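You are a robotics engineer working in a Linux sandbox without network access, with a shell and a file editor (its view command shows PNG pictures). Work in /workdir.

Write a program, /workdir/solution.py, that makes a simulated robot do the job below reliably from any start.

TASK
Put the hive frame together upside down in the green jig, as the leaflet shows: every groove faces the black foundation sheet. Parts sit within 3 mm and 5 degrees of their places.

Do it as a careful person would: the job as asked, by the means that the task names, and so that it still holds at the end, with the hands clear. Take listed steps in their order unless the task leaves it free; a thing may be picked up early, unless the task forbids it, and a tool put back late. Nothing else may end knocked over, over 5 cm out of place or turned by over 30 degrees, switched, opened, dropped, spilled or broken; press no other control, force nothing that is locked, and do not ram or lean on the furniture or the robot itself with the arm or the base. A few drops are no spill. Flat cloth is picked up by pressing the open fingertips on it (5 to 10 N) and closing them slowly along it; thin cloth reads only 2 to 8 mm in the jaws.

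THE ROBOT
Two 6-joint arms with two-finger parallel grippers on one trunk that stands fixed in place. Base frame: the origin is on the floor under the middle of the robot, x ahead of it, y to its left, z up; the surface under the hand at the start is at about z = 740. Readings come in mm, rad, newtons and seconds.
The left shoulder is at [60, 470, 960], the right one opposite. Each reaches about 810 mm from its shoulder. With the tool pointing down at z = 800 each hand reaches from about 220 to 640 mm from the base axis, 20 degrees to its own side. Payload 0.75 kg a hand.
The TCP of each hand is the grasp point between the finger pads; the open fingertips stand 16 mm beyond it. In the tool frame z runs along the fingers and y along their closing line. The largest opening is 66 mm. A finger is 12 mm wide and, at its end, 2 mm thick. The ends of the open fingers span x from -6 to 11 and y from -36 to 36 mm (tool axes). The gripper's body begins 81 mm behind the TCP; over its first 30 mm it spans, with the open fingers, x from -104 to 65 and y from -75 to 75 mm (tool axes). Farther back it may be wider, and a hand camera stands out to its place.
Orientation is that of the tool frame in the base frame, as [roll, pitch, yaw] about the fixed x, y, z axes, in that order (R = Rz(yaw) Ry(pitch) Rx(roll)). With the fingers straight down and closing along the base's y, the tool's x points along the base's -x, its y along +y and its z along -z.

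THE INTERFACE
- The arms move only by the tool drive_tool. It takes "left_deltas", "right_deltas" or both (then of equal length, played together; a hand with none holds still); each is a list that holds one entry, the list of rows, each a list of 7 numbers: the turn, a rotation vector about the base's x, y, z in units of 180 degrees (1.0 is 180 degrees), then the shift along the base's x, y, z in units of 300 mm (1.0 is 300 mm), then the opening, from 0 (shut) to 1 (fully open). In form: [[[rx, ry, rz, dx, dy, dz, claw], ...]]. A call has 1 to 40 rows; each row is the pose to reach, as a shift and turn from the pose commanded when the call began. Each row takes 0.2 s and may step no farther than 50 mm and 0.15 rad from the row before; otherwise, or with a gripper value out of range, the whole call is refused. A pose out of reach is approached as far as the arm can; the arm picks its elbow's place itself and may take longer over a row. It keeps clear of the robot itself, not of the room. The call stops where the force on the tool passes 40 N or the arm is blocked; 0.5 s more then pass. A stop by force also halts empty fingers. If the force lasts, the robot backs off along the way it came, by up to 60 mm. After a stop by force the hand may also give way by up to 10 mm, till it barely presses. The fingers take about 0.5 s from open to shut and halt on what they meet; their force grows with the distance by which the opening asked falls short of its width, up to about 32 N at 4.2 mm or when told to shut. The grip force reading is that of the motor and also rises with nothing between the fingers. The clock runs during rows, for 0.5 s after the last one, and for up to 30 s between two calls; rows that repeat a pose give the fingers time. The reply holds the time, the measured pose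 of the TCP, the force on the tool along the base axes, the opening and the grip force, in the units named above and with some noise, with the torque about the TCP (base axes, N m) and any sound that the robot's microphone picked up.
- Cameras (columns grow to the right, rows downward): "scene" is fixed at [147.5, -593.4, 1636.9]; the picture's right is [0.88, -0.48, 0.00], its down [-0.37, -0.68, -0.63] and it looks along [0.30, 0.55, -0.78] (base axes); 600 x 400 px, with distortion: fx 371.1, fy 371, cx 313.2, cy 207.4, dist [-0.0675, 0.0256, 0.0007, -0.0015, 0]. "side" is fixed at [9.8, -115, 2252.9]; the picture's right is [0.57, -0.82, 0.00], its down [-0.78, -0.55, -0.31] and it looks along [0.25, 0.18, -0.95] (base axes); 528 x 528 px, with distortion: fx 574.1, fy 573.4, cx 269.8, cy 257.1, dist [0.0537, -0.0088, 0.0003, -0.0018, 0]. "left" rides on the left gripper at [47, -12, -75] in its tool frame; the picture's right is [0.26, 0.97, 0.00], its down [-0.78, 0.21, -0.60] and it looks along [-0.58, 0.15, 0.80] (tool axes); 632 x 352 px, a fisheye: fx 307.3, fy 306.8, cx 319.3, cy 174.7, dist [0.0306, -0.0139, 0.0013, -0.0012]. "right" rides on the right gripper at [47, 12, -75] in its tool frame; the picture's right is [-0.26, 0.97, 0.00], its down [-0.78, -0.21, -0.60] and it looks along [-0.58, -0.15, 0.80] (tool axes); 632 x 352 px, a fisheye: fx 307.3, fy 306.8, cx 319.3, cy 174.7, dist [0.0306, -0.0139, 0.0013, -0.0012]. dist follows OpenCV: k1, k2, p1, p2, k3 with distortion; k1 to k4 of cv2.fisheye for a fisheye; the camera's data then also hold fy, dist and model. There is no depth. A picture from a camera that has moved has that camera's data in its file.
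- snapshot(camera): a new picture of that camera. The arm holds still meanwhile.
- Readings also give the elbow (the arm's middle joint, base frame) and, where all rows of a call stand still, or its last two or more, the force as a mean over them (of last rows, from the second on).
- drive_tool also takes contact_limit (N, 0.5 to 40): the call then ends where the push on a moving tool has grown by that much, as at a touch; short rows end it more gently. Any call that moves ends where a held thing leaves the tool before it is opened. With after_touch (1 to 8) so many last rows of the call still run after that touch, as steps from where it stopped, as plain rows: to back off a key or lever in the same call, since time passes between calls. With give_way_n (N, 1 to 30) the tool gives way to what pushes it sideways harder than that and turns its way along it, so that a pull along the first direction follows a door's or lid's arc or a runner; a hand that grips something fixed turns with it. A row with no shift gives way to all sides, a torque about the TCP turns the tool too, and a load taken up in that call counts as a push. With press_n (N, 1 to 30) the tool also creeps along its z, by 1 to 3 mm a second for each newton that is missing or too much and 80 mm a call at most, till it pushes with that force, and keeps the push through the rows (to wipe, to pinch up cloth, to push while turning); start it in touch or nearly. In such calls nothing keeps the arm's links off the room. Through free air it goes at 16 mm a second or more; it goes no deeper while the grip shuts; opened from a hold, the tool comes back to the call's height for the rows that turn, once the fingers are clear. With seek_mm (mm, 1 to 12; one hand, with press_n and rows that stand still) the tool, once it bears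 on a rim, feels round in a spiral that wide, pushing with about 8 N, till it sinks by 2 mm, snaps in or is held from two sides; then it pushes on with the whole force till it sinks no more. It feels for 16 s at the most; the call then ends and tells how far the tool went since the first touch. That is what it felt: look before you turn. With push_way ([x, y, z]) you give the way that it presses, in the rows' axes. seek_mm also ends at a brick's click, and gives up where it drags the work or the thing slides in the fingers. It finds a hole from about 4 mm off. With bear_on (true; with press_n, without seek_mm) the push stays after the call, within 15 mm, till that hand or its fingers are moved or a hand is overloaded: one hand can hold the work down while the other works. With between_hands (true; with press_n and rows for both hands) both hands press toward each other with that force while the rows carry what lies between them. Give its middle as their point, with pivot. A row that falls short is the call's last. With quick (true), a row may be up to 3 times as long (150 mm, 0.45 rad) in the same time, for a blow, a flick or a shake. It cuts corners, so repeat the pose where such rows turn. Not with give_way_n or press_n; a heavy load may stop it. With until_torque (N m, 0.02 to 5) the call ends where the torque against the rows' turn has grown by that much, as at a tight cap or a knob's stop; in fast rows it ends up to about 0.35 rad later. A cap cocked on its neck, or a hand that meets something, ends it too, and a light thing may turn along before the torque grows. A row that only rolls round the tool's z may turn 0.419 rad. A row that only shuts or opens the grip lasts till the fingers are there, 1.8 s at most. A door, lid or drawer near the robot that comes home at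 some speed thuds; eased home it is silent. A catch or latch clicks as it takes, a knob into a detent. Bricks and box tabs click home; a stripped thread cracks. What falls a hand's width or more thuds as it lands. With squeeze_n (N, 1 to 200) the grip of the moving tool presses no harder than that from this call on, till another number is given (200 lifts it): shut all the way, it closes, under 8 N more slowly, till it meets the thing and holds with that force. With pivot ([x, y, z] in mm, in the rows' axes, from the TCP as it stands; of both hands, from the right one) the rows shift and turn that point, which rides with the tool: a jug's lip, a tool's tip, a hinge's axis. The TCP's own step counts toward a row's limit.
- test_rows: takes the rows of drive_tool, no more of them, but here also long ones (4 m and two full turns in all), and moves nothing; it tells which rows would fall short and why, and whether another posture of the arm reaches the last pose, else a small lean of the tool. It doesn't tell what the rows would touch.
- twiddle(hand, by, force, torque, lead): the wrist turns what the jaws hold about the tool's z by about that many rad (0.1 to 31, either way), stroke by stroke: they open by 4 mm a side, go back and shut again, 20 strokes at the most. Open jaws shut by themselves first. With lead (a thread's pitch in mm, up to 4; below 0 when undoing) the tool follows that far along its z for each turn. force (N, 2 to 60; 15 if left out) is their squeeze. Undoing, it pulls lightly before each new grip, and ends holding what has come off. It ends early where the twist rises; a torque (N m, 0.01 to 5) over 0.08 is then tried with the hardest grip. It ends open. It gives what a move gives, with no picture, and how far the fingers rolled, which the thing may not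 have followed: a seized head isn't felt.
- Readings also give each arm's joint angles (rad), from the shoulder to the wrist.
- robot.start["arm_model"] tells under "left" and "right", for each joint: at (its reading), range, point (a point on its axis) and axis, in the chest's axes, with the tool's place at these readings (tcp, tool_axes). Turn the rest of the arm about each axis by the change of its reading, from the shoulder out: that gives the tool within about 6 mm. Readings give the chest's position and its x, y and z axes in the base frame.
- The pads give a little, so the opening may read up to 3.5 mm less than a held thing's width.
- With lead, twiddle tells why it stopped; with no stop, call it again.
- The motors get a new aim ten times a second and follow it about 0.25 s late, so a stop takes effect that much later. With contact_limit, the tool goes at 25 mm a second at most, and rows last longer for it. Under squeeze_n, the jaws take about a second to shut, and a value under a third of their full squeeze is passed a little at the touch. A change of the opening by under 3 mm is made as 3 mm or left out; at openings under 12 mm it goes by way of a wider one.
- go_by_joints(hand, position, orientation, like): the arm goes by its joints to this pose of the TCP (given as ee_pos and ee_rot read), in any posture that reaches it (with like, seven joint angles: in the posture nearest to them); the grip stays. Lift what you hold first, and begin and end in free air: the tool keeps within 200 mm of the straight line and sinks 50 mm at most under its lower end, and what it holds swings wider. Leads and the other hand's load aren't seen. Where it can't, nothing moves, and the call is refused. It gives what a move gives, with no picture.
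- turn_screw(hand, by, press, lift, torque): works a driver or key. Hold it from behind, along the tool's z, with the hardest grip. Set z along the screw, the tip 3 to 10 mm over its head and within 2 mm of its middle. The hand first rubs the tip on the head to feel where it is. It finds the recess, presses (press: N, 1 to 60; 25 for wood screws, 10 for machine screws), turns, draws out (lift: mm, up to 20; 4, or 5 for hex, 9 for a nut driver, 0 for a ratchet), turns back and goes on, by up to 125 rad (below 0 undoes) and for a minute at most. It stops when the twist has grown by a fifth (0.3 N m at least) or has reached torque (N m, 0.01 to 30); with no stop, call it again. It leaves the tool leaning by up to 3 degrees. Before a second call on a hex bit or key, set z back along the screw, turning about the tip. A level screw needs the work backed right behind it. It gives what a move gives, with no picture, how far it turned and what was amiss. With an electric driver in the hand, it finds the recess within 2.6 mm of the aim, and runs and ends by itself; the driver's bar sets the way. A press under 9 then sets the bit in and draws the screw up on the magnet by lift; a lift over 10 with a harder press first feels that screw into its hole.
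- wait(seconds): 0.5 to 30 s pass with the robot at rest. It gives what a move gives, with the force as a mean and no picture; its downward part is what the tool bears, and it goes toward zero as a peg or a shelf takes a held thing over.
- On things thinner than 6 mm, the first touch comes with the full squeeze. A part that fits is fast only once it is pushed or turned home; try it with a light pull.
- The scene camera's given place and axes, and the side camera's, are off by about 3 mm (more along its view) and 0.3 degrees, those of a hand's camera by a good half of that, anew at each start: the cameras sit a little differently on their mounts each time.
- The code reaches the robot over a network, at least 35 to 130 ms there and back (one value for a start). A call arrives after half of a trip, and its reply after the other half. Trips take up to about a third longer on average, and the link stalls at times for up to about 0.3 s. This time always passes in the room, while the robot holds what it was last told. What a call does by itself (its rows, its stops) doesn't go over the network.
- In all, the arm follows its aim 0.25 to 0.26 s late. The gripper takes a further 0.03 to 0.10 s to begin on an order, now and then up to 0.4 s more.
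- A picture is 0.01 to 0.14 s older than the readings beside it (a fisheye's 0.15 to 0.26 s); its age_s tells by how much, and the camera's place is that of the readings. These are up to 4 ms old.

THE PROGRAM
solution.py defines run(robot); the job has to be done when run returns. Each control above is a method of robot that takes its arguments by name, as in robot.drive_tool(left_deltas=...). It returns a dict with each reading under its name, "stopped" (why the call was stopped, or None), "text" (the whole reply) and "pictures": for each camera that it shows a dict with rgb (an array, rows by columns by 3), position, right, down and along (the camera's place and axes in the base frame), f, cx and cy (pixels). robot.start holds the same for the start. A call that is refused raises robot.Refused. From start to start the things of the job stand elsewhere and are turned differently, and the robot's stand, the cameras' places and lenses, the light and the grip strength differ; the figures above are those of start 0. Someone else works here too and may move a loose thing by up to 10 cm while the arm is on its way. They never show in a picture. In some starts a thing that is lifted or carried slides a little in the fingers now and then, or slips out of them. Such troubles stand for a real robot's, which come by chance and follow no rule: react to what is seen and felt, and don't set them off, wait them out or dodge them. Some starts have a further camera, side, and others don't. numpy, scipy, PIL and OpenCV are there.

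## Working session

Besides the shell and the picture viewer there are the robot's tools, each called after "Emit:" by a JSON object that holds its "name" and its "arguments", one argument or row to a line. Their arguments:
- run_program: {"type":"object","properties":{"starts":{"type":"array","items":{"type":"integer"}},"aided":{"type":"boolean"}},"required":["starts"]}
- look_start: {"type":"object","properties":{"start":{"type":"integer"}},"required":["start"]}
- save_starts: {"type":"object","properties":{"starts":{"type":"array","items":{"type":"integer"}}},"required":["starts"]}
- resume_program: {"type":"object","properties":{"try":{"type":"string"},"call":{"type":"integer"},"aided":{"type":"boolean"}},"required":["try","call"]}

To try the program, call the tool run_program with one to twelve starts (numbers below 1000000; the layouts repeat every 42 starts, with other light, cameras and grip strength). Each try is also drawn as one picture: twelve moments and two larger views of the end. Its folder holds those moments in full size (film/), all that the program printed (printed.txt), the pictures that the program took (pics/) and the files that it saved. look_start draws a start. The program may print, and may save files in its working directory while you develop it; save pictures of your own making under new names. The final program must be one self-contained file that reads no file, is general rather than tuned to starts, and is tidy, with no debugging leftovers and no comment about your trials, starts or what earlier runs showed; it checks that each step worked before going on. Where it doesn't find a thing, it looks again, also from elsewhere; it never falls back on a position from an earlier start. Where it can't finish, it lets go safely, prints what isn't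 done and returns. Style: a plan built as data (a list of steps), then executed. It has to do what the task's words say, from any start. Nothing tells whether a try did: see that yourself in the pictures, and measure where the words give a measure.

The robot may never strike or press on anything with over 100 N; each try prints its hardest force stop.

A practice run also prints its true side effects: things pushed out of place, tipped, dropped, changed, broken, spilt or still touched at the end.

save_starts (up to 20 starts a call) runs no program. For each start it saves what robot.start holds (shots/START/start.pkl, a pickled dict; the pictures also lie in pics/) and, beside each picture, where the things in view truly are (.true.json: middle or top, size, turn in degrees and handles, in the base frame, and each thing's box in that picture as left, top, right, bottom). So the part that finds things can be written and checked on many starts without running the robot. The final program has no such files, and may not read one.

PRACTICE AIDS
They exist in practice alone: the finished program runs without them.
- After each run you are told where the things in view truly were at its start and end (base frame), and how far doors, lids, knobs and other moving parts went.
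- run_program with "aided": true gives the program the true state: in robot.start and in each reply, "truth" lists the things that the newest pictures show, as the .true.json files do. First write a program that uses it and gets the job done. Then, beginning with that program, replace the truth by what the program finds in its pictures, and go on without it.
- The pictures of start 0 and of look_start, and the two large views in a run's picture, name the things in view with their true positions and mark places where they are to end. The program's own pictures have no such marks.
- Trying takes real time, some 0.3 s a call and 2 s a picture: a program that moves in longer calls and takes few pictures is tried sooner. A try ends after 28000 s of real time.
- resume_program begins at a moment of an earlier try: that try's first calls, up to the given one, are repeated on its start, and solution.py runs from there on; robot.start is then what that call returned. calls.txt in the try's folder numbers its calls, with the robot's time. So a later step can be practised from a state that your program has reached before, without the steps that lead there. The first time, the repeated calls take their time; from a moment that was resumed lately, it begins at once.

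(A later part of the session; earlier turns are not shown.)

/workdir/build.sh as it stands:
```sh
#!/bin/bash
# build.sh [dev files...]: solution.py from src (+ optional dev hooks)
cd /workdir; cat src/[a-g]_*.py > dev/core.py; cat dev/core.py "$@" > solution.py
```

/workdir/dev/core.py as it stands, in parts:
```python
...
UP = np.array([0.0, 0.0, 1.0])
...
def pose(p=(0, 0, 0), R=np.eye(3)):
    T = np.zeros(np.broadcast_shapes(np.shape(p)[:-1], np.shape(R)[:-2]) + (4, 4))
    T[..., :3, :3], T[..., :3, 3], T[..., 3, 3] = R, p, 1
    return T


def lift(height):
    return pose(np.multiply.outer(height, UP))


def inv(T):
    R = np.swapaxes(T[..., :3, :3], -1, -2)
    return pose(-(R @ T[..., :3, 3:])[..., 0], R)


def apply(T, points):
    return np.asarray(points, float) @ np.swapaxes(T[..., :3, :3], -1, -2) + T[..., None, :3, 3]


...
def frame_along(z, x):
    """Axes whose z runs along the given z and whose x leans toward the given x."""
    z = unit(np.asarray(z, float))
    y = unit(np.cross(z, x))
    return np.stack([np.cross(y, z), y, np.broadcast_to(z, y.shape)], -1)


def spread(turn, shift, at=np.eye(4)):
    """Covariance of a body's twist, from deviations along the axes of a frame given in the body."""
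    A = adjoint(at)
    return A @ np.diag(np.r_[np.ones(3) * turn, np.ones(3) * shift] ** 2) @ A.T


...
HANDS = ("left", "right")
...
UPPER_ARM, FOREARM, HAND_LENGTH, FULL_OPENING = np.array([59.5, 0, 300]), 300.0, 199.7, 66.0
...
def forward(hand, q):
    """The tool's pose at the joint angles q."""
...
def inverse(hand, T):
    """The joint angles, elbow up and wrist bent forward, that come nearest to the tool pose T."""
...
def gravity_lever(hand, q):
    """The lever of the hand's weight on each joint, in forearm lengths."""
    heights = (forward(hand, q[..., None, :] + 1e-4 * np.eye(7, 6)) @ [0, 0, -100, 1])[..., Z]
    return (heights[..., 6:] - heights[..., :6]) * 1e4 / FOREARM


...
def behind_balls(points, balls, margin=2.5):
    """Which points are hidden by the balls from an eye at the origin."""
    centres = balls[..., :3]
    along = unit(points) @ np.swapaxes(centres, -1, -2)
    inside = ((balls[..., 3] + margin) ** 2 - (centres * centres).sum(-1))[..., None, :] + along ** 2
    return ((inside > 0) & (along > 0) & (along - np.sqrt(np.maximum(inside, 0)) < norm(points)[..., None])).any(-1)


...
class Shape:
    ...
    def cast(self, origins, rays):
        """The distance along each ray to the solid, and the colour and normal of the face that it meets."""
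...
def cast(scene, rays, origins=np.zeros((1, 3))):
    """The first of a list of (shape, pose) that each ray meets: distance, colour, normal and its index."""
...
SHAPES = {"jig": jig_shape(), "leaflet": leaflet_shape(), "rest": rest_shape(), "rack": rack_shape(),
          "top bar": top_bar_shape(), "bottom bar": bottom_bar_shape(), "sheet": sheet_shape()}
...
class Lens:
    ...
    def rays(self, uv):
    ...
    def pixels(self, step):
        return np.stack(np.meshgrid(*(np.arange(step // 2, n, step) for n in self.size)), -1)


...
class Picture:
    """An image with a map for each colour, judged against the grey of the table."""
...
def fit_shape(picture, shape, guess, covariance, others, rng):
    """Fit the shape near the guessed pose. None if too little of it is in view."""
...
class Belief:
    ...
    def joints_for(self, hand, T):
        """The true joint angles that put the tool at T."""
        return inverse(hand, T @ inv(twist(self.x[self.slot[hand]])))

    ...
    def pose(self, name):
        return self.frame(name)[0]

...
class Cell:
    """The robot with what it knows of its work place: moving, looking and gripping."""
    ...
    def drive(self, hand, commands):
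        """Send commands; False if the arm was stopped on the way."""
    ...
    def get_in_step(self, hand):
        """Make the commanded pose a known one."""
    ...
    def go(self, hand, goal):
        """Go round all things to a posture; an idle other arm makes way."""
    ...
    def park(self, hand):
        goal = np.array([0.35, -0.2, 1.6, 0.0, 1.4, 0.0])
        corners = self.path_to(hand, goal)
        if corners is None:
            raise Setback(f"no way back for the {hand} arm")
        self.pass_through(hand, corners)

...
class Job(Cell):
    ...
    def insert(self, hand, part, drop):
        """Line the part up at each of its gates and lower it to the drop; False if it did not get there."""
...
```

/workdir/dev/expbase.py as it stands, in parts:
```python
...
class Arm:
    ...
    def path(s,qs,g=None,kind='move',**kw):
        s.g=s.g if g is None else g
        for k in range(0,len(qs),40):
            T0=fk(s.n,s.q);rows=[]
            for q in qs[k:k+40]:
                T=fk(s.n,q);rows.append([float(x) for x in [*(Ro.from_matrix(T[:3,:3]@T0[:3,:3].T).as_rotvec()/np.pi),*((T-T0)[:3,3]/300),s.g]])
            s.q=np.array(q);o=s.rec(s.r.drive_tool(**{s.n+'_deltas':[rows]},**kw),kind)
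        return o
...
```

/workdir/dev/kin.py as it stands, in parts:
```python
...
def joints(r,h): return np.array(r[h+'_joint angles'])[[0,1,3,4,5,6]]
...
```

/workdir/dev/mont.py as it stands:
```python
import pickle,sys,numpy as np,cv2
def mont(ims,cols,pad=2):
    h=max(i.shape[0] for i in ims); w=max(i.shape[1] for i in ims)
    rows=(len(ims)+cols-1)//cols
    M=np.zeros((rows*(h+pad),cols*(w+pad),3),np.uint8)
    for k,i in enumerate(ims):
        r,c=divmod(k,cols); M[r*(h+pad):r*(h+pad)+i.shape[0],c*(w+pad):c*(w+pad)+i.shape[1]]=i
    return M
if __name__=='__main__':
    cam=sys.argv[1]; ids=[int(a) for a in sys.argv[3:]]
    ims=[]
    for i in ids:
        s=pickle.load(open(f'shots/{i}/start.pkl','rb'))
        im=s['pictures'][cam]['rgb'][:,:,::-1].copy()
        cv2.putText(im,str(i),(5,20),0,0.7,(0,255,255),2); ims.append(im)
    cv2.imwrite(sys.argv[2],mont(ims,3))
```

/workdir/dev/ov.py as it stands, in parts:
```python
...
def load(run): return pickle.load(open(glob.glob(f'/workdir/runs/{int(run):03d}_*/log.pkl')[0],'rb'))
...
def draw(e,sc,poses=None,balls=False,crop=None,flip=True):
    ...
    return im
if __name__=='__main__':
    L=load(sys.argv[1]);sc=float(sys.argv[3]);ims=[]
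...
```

View /workdir/view/a.png

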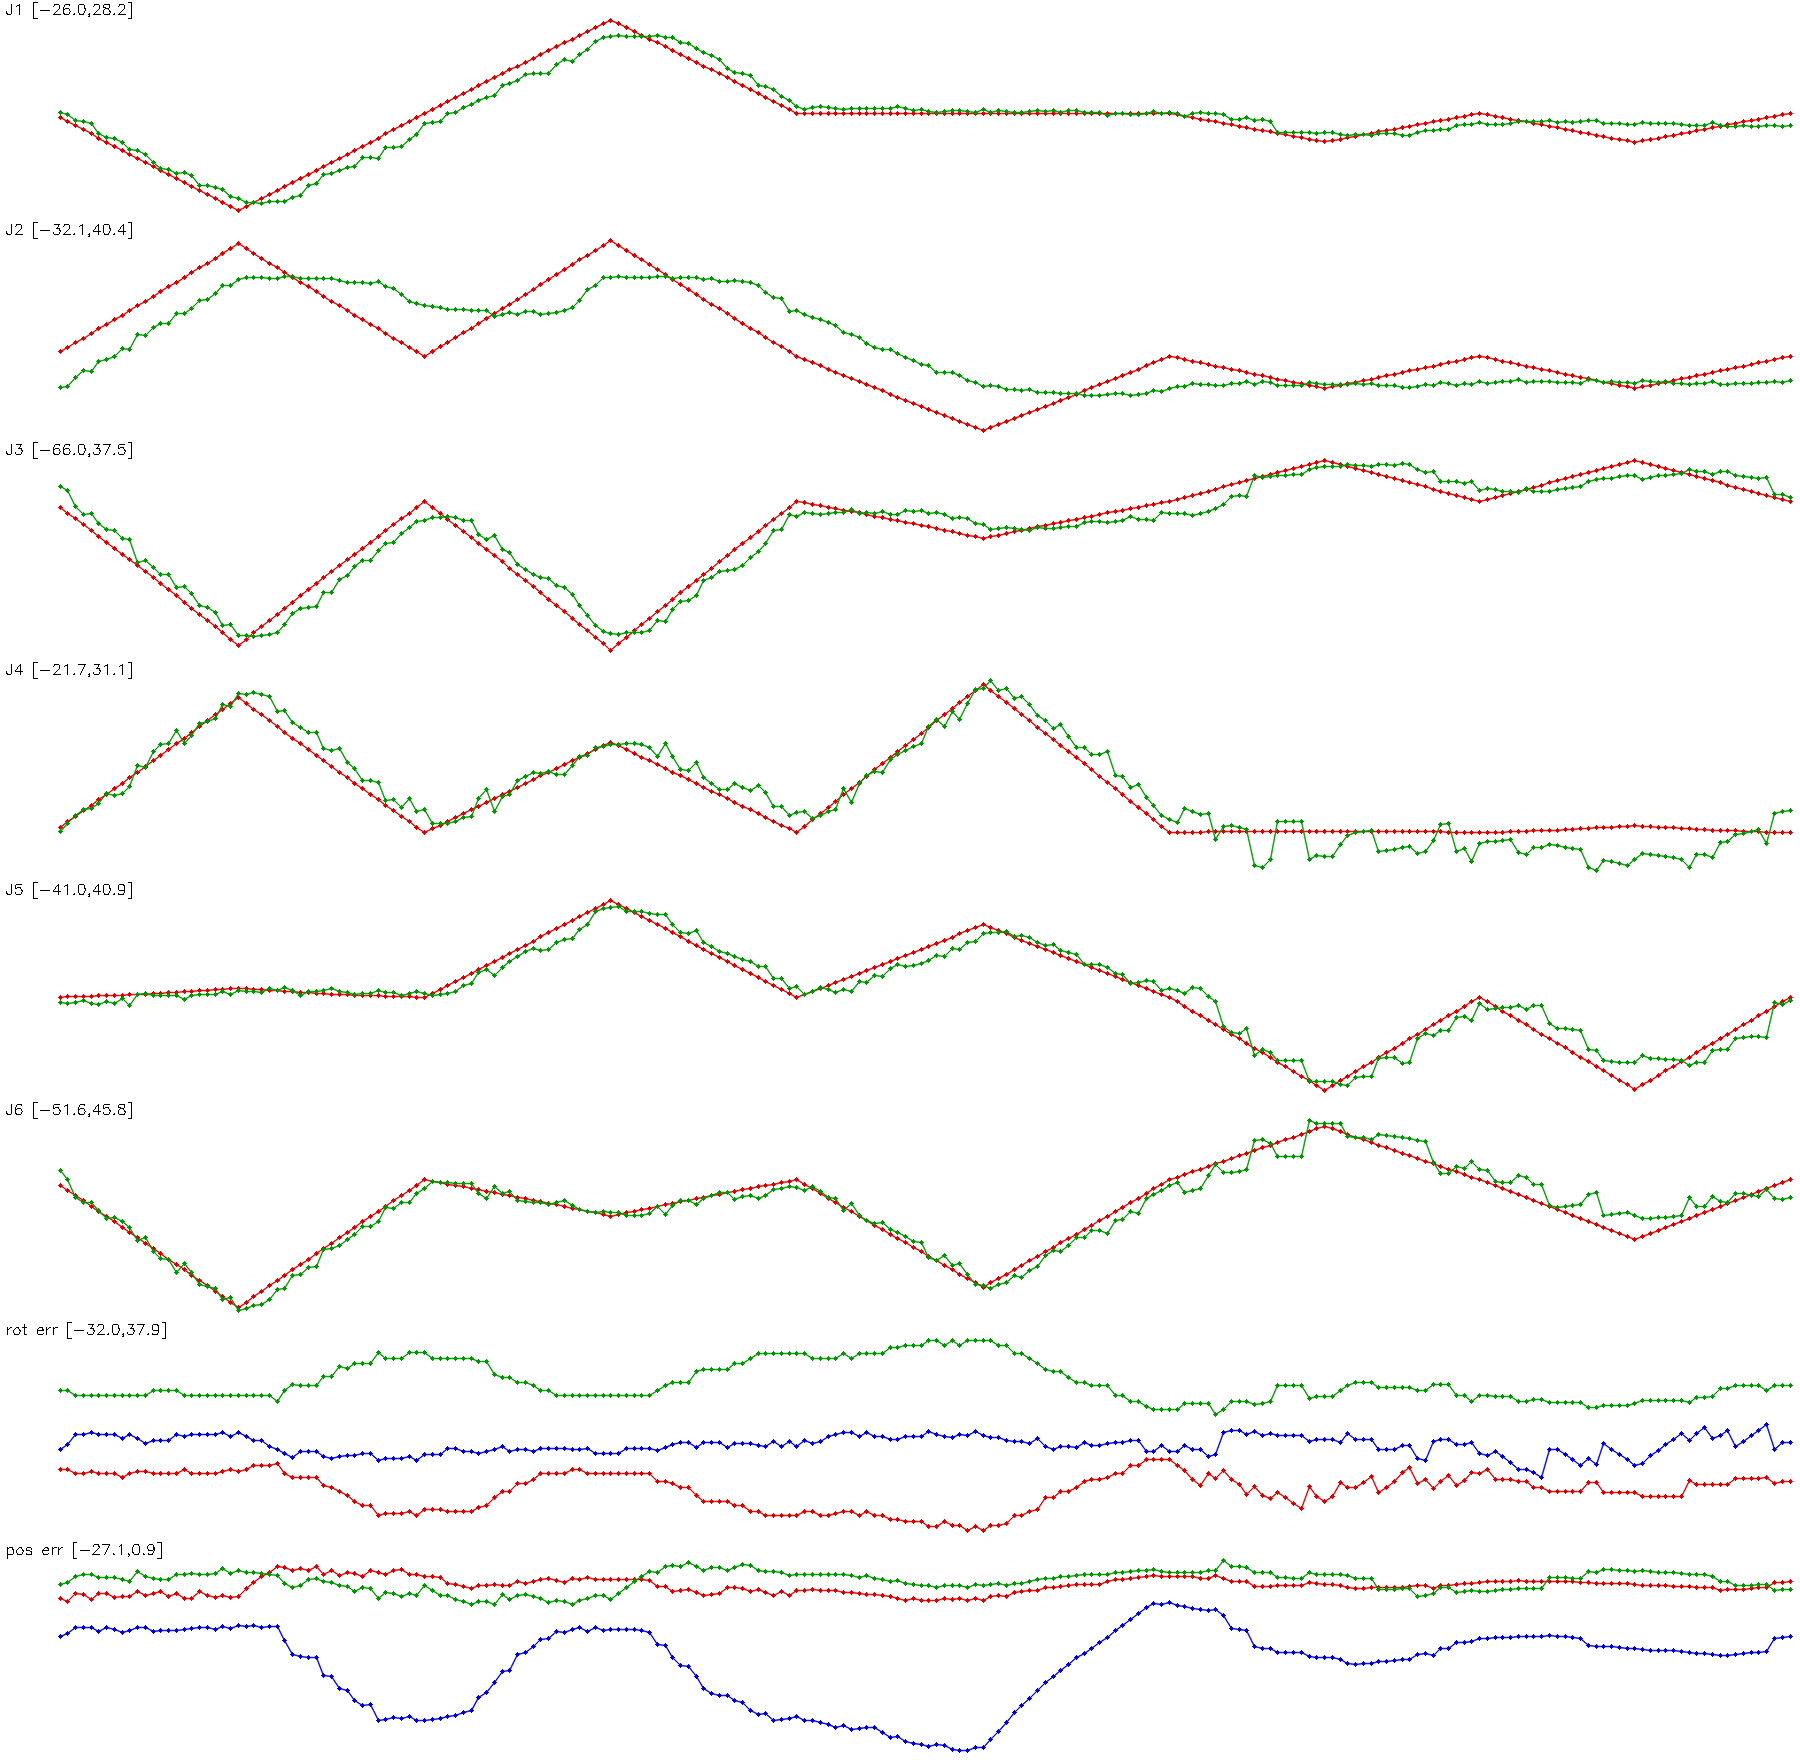

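```bash
cd /workdir && python3 dev/ov.py 12 view/a.png 3 1 26r 27r; ls runs/012_start0/film
```

```text
00_0s.png
01_13s.png
02_22s.png
03_49s.png
04_57s.png
05_74s.png
06_95s.png
07_108s.png
08_121s.png
09_143s.png
10_159s.png
11_178s.png
```

View /workdir/view/a.png

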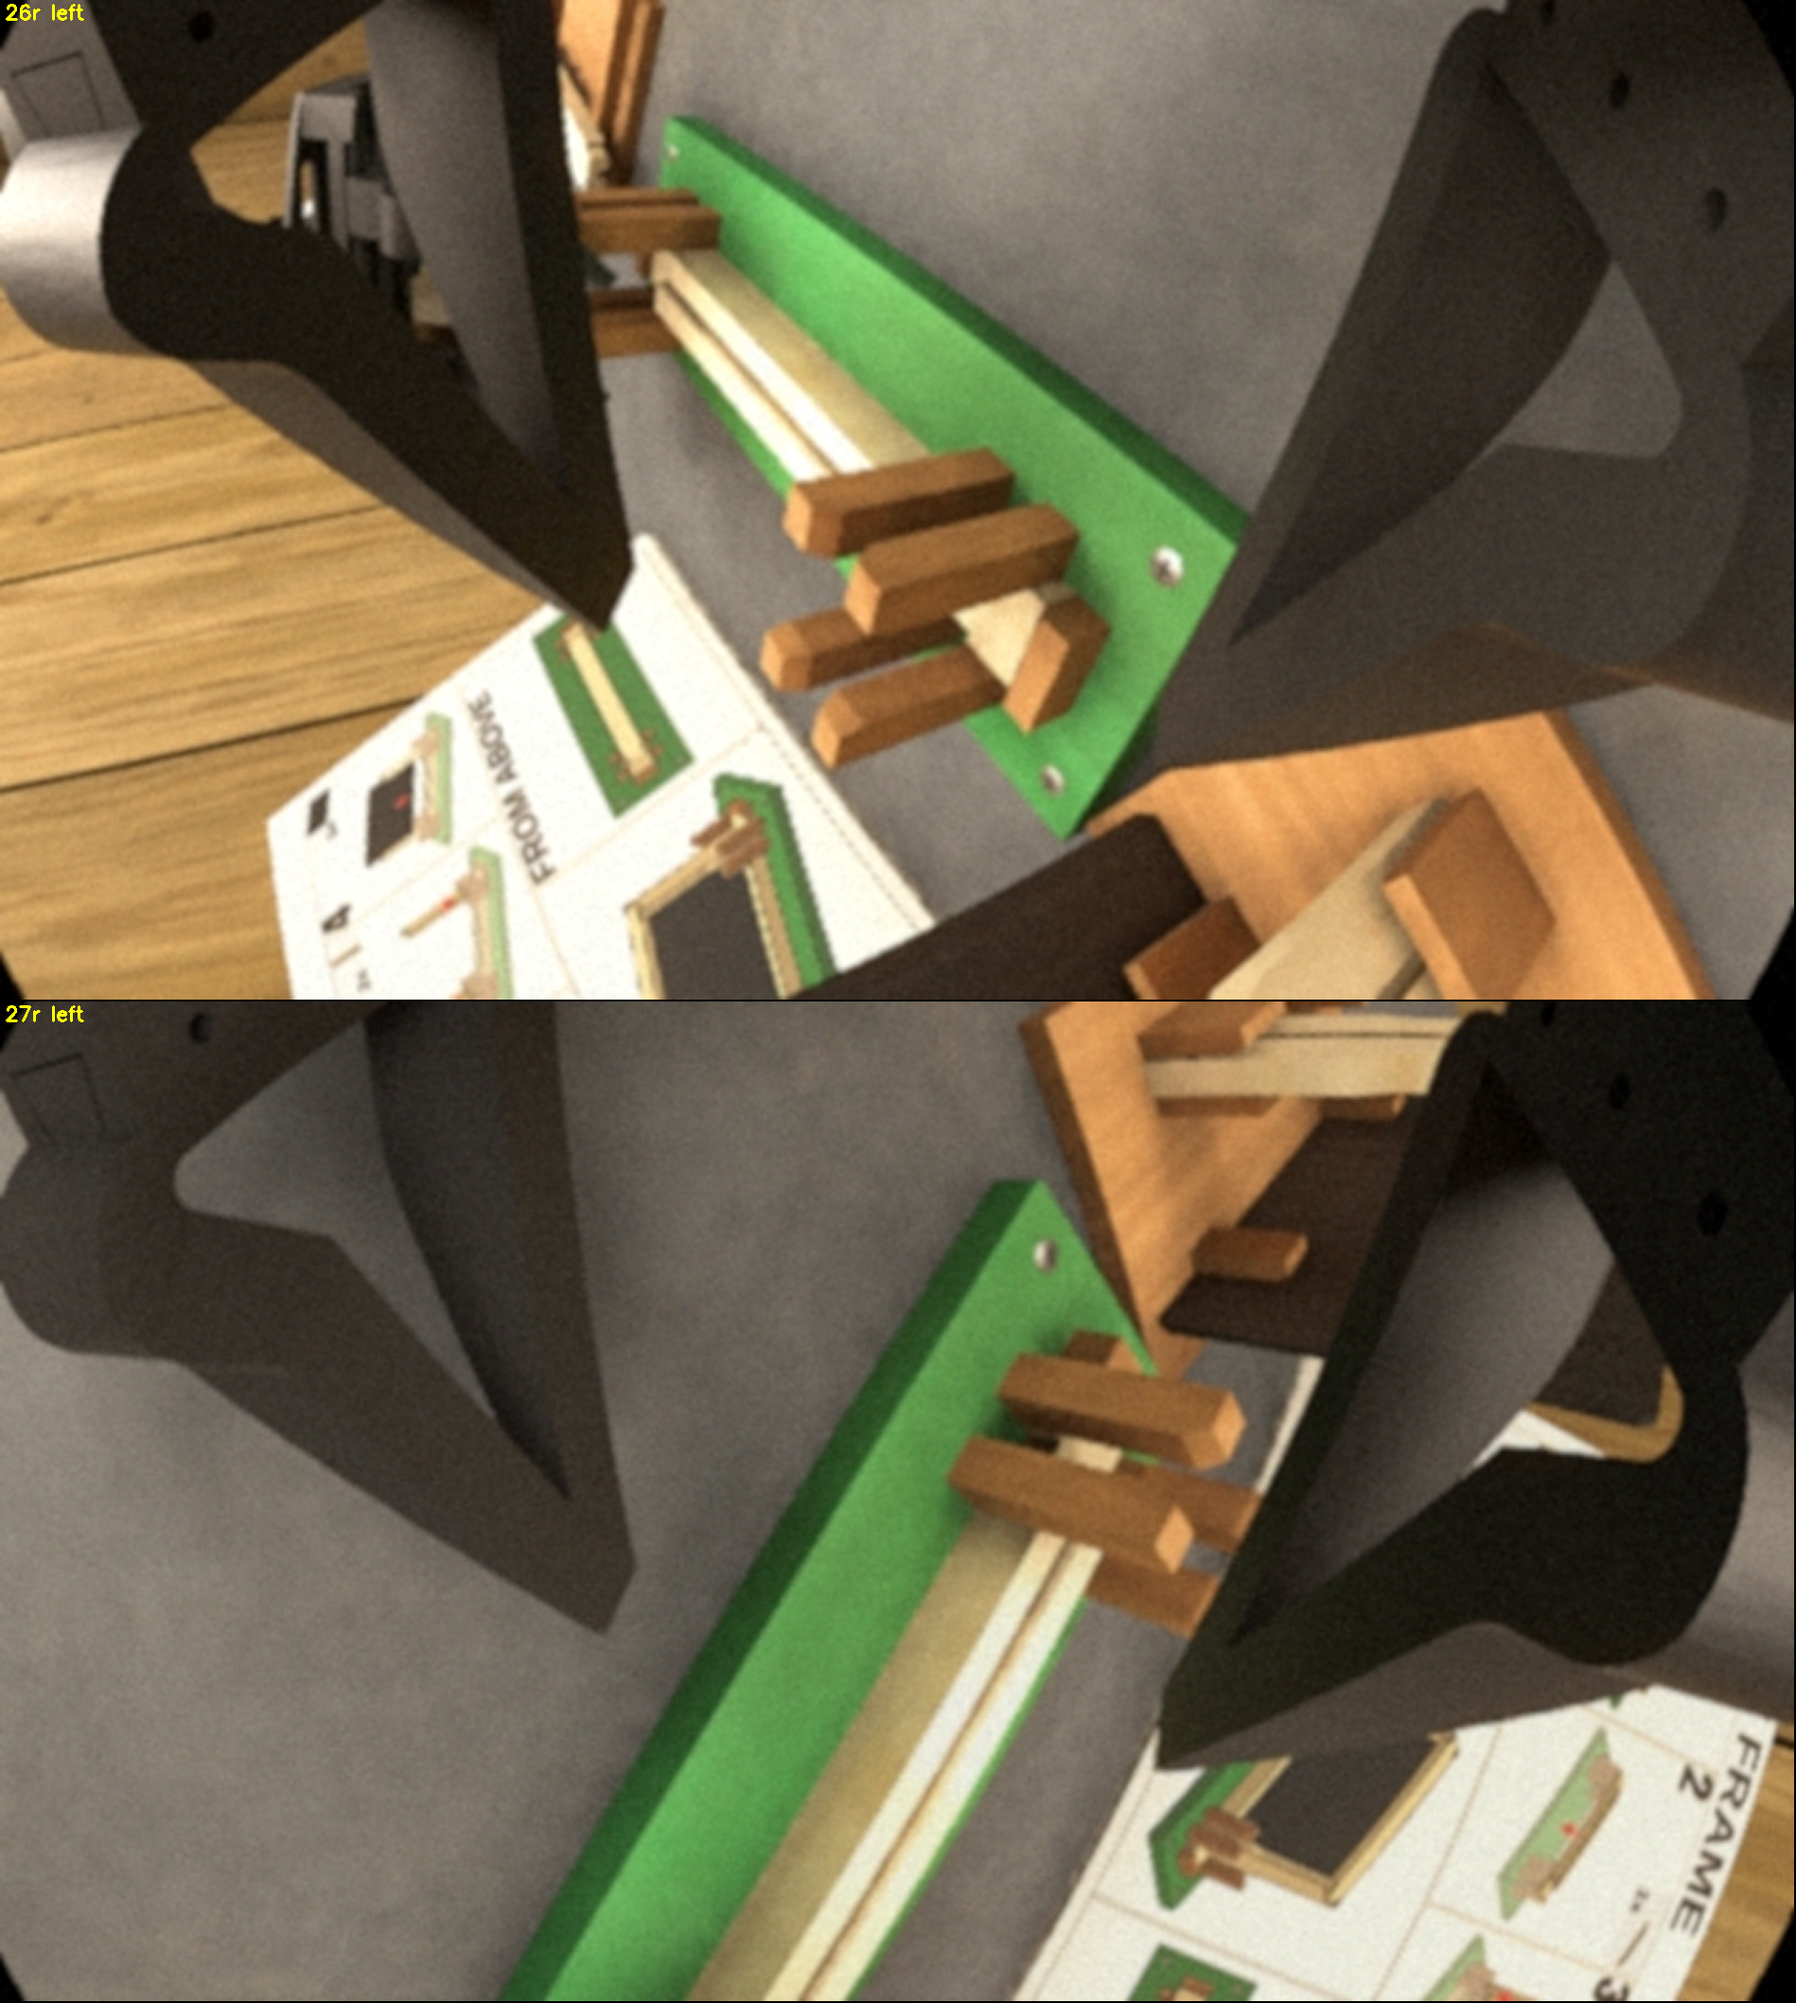

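View /workdir/runs/012_start0/film.png

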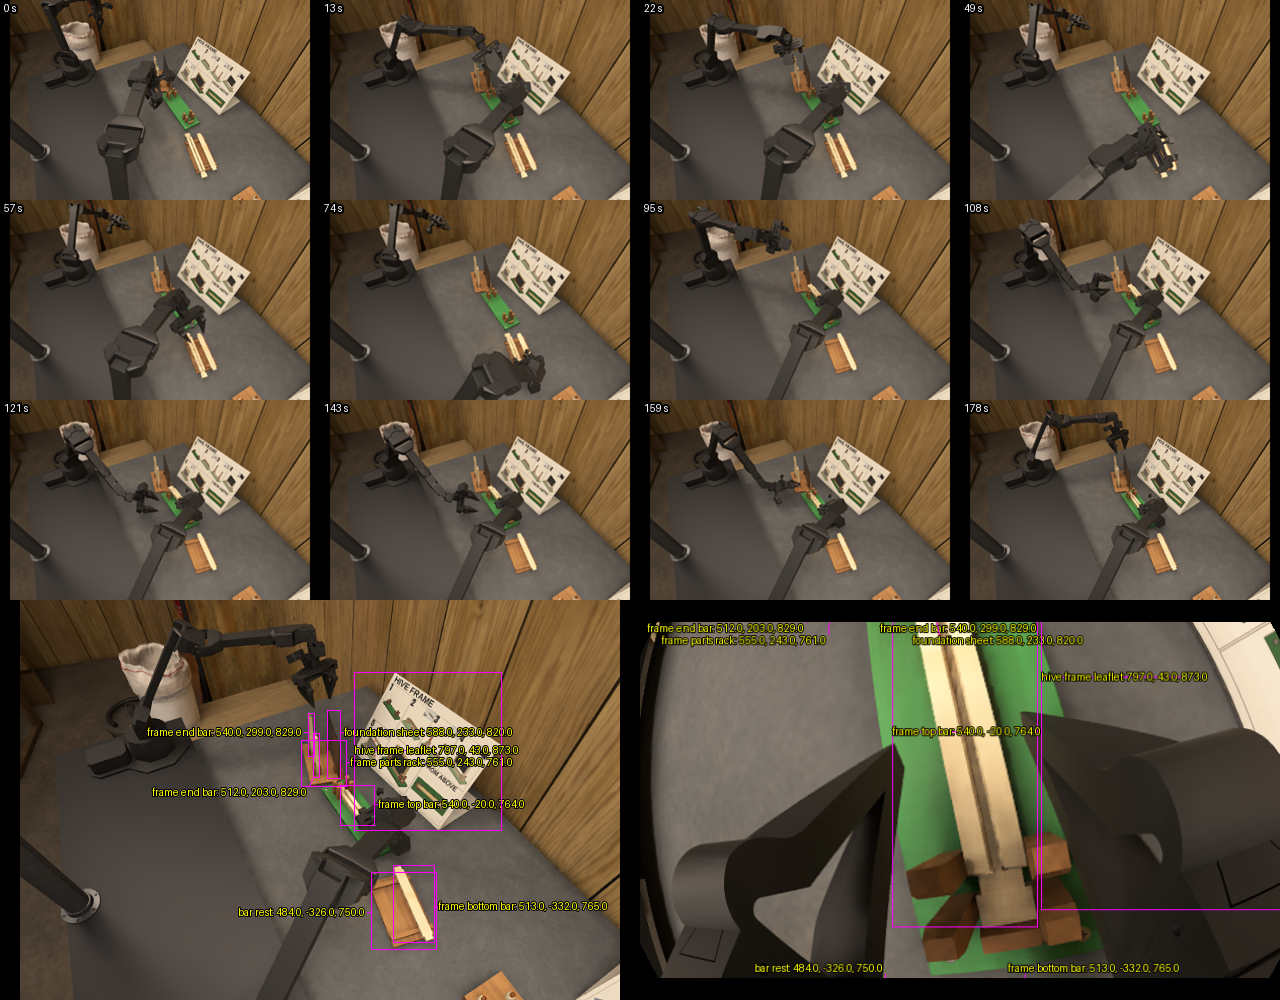

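```bash
cd /workdir && cat > dev/t.py <<'EOF'
import sys,pickle;sys.path.insert(0,'/workdir/dev')
from ov import *
np.set_printoptions(precision=2,suppress=True,linewidth=200)
L=load(12);rng=np.random.default_rng(0)
for i in (26,27,28):
    e=L[i];A=e['after'];print(i,apply(inv(A['jig'])@A['top bar'],[(-120,0,0),(120,0,0)]).tolist())
    p=Picture(e['data'],e['eye'],e['balls'],e['grey'])
    f=fit_shape(p,SHAPES['top bar'],A['top bar'],spread(.03,3),[(SHAPES['jig'],A['jig'])],rng)
    print('   free',apply(inv(A['jig'])@f.pose,[(-120,0,0),(120,0,0)]).tolist())
ims=[draw(L[26],7,crop=(210,90,390,220)),draw(L[27],7,crop=(180,130,360,260))]
L5=pickle.load(open('runs/005_start0/log.pkl','rb'));print([e['tag'] for e in L5])
cv2.imwrite('view/a.png',mont(ims,1))
EOF
python3 dev/t.py
```

```text
26 [[-120.36364819429956, -0.5780661468784566, 0.709612496306062], [119.63110685768474, 0.4301743166338675, 1.934765019741536]]
   free [[-120.58864600995327, -0.9532228947302084, 0.4849437494955253], [119.40513582561897, 0.22031733302592293, 1.7528095126810996]]
27 [[-120.33355147881443, -0.6505513086993007, 1.0955488801590452], [119.66290700231062, 0.3630946466356251, 1.9155722912169875]]
   free [[-120.33380907984971, -0.6333671789763169, 1.4983615173140274], [119.66577009944476, -0.21565053721239485, 1.3325104741131601]]
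28 [[-120.36959398585546, -0.7347579955967157, 1.2901816227331038], [119.62753276413545, 0.3003300902742362, 1.8449287751973715]]
   free [[-120.3691866124513, -0.760184715368265, 1.6040313518706906], [119.63007592903497, -0.24631502706217018, 1.3041689066073563]]
['first', 'rest0', 'rest1', 'rest2', 'rest3', 'rest4', 'rest5', 'rest6', 'rest7', 'jig0', 'jig1', 'jig2', 'jig3', 'jig4', 'jig5', 'jig6', 'jig7', 'rack0', 'rack1', 'rack2', 'rack3', 'rack4', 'rack5', 'rack6', 'rack7', 'rack8', 'rack9', 'rack10', 'rack11']
```

View /workdir/view/a.png

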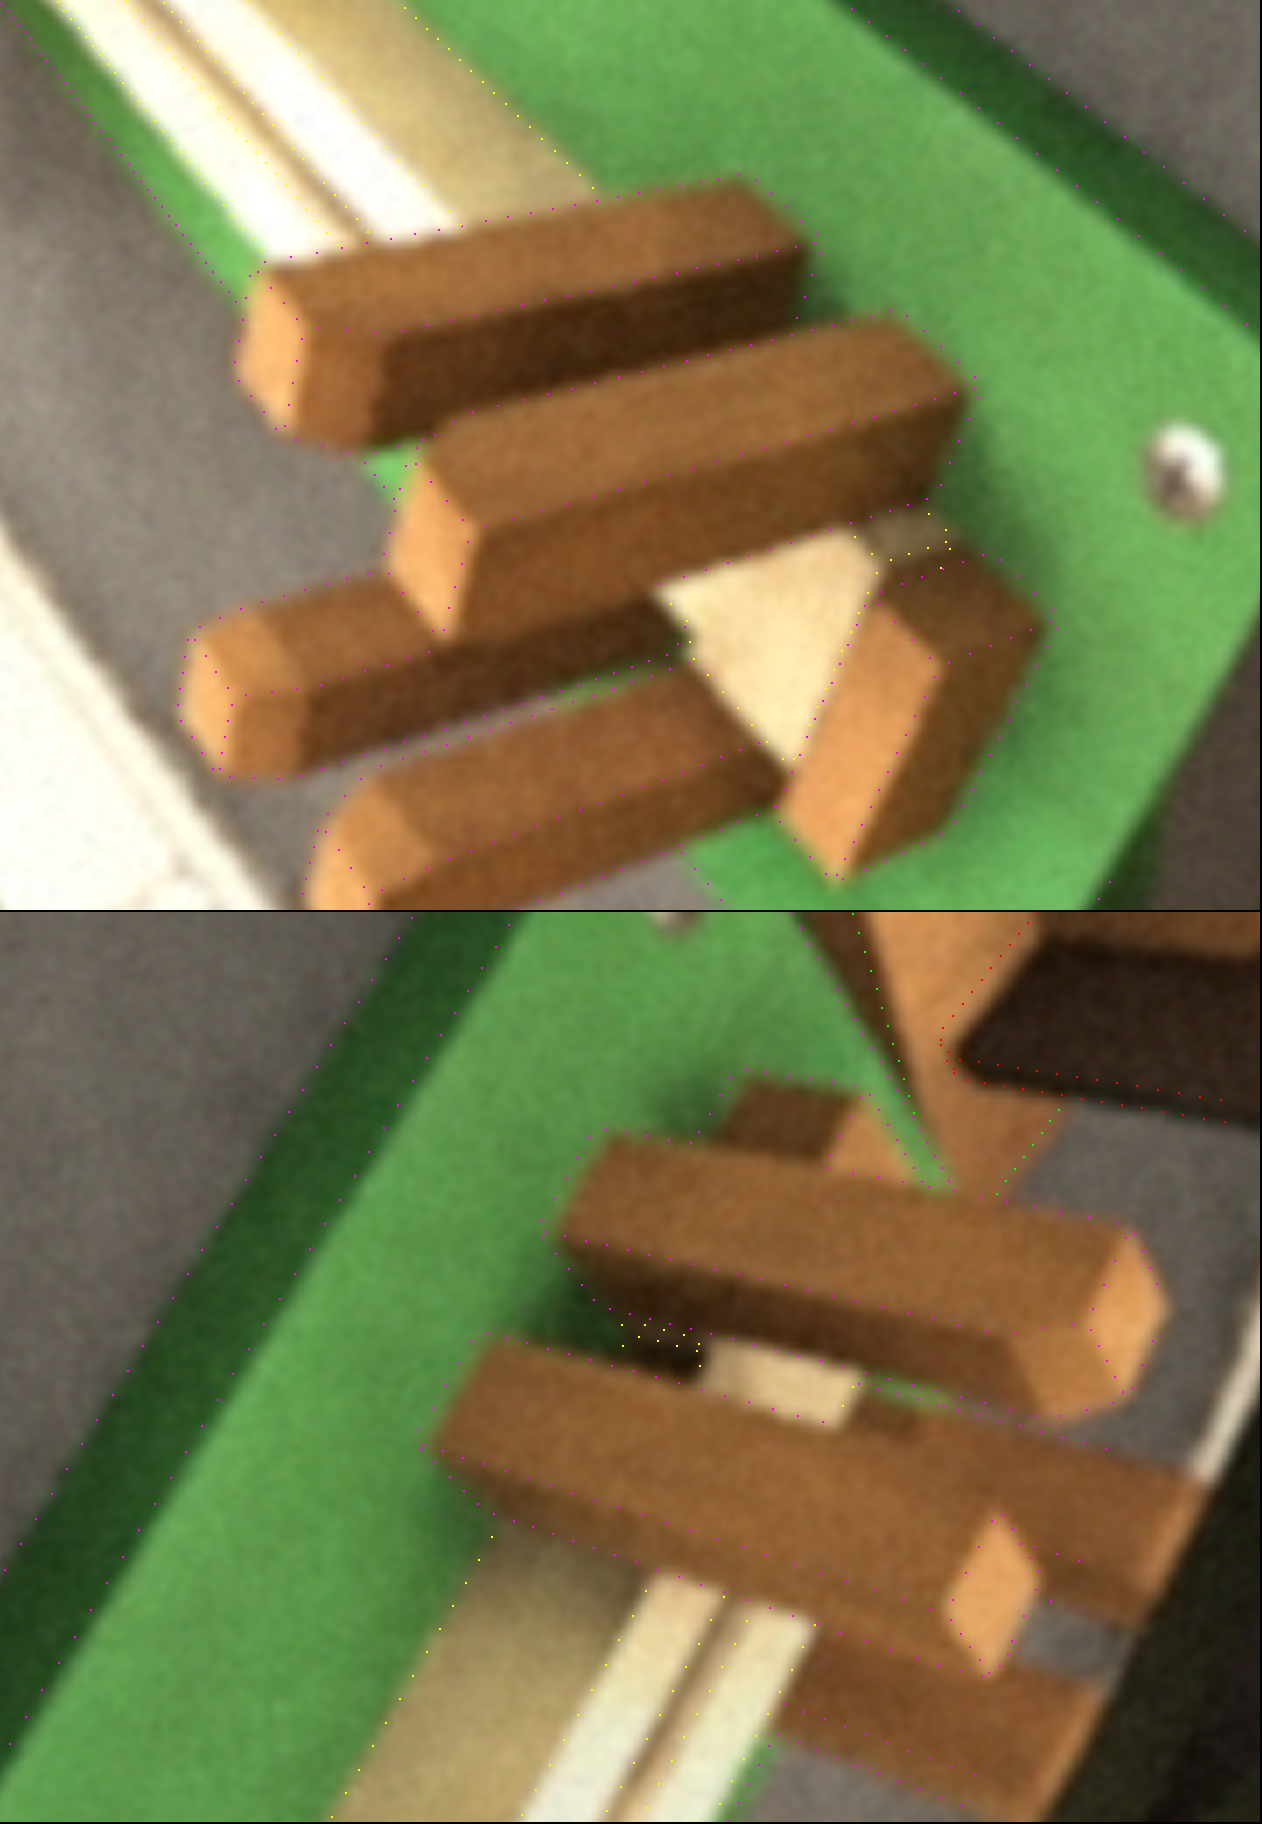

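```bash
cd /workdir && cat > dev/colstat.py <<'EOF'
import sys,pickle;sys.path.insert(0,'/workdir/dev')
from ov import *
def samples(run,step=3,cams=HANDS):
    out=[]
    for k,e in enumerate(load(run)):
        if 'after' not in e or e['cam'] not in cams: continue
        ok={n for n,r,f in e['fits'] if r or (f and f[0] and f[0][1]<5 and n!='jig' and f[0][0][5]>.15)}
        if not ok or 'leaflet' not in e['after']: continue
        p=Picture(e['data'],e['eye'],e['balls'],e['grey']);uv=p.lens.pixels(2);rays=p.lens.rays(uv.reshape(-1,2).astype(float))
        names=list(e['after']);d,c,n,i=cast([(SHAPES[m],e['after'][m]) for m in names],rays)
        dn=rays@e['eye'][:3,:3].T;dt=(740-e['eye'][2,3])/np.minimum(dn[:,2],-1e-3);w=e['eye'][:3,3]+dn*dt[:,None]
        lab=np.where(c>=0,np.where(np.isin(i,[names.index(m) for m in ok]),c,-1),np.where((w[:,0]>230)&(w[:,0]<620)&(abs(w[:,1])<450),4,-1))
        lab[behind_balls(rays*np.minimum(d,dt)[:,None],p.balls,4)]=-1
        lab=lab.reshape(uv.shape[:2]).astype(np.float32);K=np.ones((3,3));lab[cv2.erode(lab,K)!=cv2.dilate(lab,K)]=-1
        lg=np.log(p.smooth+6)[uv[...,1],uv[...,0]];t=np.stack([lg[...,0]-lg[...,1],lg[...,1]-lg[...,2],lg[...,1]],-1)-p.grey
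        for c in range(5):
            m=np.flatnonzero(lab.ravel()==c);m=np.random.permutation(m)[:250]
            out.append(np.c_[t.reshape(-1,3)[m],np.full(len(m),c),np.full(len(m),k)])
    return np.vstack(out)
def scatter(S,title,W=450):
    cols=[(0,170,0),(0,60,200),(0,200,220),(0,0,0),(200,120,120)];ims=[]
    for (a,b,ra,rb) in((0,1,(-.7,.9),(-.4,1.2)),(0,2,(-.7,.9),(-2.4,1.2)),(1,2,(-.4,1.2),(-2.4,1.2))):
        im=np.full((W,W,3),255,np.uint8)
        for g in np.arange(-2.4,1.3,.2):
            u=int((g-ra[0])/(ra[1]-ra[0])*W);v=int(W-(g-rb[0])/(rb[1]-rb[0])*W);c=(120,)*3 if abs(g)<.01 else (225,)*3
            cv2.line(im,(u,0),(u,W),c);cv2.line(im,(0,v),(W,v),c)
        for s in S[np.random.permutation(len(S))[:15000]]:
            u=int((s[a]-ra[0])/(ra[1]-ra[0])*W);v=int(W-(s[b]-rb[0])/(rb[1]-rb[0])*W)
            if 0<=u<W and 0<=v<W: im[v,u]=cols[int(s[3])]
        cv2.putText(im,f"{title} {'RYL'[b]} vs {'RYL'[a]}",(5,15),0,.5,(0,0,0));ims.append(im)
    return ims
if __name__=='__main__':
    ims=[]
    for r in sys.argv[1:]: ims+=scatter(samples(r),r,600 if len(sys.argv)<4 else 450)
    cv2.imwrite('view/a.png',mont(ims,3))
EOF
python3 dev/colstat.py 12
```

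```text
(no output)
```

View /workdir/view/a.png

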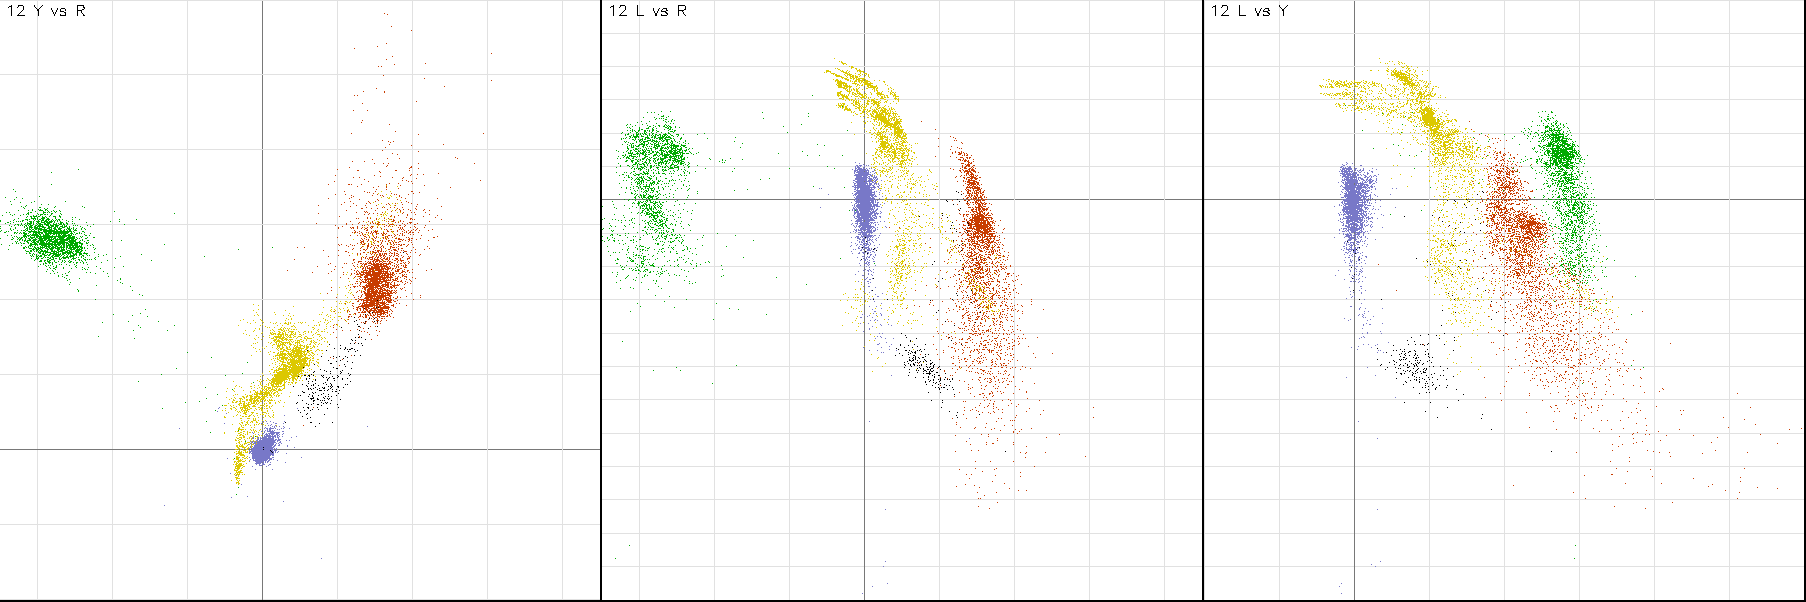

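```bash
cd /workdir && cat > dev/exp8.py <<'EOF'

import pickle
def run(robot):
    c=Cell(robot);c.surveyed=True;rng=np.random.default_rng(2);out=[]
    for h in HANDS: c.get_in_step(h)
    c.park("left")
    pts=np.array([(-105,0,0),(105,0,0.)])
    for z,p in (((.1,.6,-.8),(545,-20,930)),((1,0,-.6),(560,-120,900)),((0,1,-.3),(400,-30,960))):
        h="right";arm=c.arms[h];T0=pose(p,frame_along(z,UP));P=apply(inv(T0),np.array(p)+[(0,-105,-10),(0,105,-10)])
        c.go(h,c.belief.joints_for(h,lift(20)@T0))
        for mode in ("joint","shift"):
            for k in range(5):
                T=pose(T0[:3,3]+rng.uniform(-2,2,3),Rotation.from_rotvec(rng.uniform(-.012,.012,3)).as_matrix()@T0[:3,:3])
                q=inverse(h,T);way=np.sign(inverse(h,lift(-5)@T)-q)
                for it in range(4):
                    off=apply(c.belief.pose(h),P)-apply(T,P)
                    if k==0 and it==0: cmd=q+way*arm.PLAY-arm.SAG*gravity_lever(h,q)
                    elif it==0: cmd=q+arm.command-c.belief.joints[h]
                    else: cmd=inverse(h,pose(-off.mean(0))@forward(h,arm.command))
                    back=cmd-way*(2.6*arm.PLAY+0.003+np.maximum(0,-way*(cmd-arm.command))*0)
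                    if mode=="shift":
                        B=forward(h,back);C=forward(h,cmd);back=inverse(h,pose((B@lift(-HAND_LENGTH)-C@lift(-HAND_LENGTH))[:3,3])@C)
                    c.drive(h,[back,back,(back+cmd)/2,cmd,cmd])
                    off=apply(c.belief.pose(h),P)-apply(T,P)
                    w=Rotation.from_matrix(c.belief.pose(h)[:3,:3]@T[:3,:3].T).as_rotvec()*1e3
                    out.append((z,mode,k,it,off.mean(0),w,(c.belief.joints[h]-cmd)*1e3,way))
    pickle.dump(out,open("out.pkl","wb"))
EOF
./build.sh dev/exp8.py
```

```text
(no output)
```

Emit:
{"name": "run_program", "arguments": {
  "starts": [0],
  "aided": true
}}

```text
start 0: the program ran to its end; ended at 216 s after 128 calls; force stops 0; side effects: none; picture: runs/013_start0/film.png
truly, at the start (base frame, mm): frame top bar middle [455.0, -320.0, 769.0], turned -102.0 degrees; frame end bar middle [540.0, 299.0, 829.0], turned -106.0 degrees; frame end bar middle [512.0, 203.0, 829.0], turned -106.0 degrees; foundation sheet middle [588.0, 233.0, 820.0], turned -106.0 degrees; frame bottom bar middle [513.0, -332.0, 765.0], turned -102.0 degrees; bar rest middle [484.0, -326.0, 750.0], turned -102.0 degrees
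truly, at the end (base frame, mm): frame top bar middle [455.0, -320.0, 769.0], turned -102.0 degrees; frame end bar middle [540.0, 299.0, 829.0], turned -106.0 degrees; frame end bar middle [512.0, 203.0, 829.0], turned -106.0 degrees; foundation sheet middle [588.0, 233.0, 820.0], turned -106.0 degrees; frame bottom bar middle [513.0, -332.0, 765.0], turned -102.0 degrees; bar rest middle [484.0, -326.0, 750.0], turned -102.0 degrees; frame parts rack middle [555.0, 243.0, 761.0], turned -106.0 degrees; hive frame leaflet middle [797.0, 43.0, 873.0], turned -83.0 degrees
```

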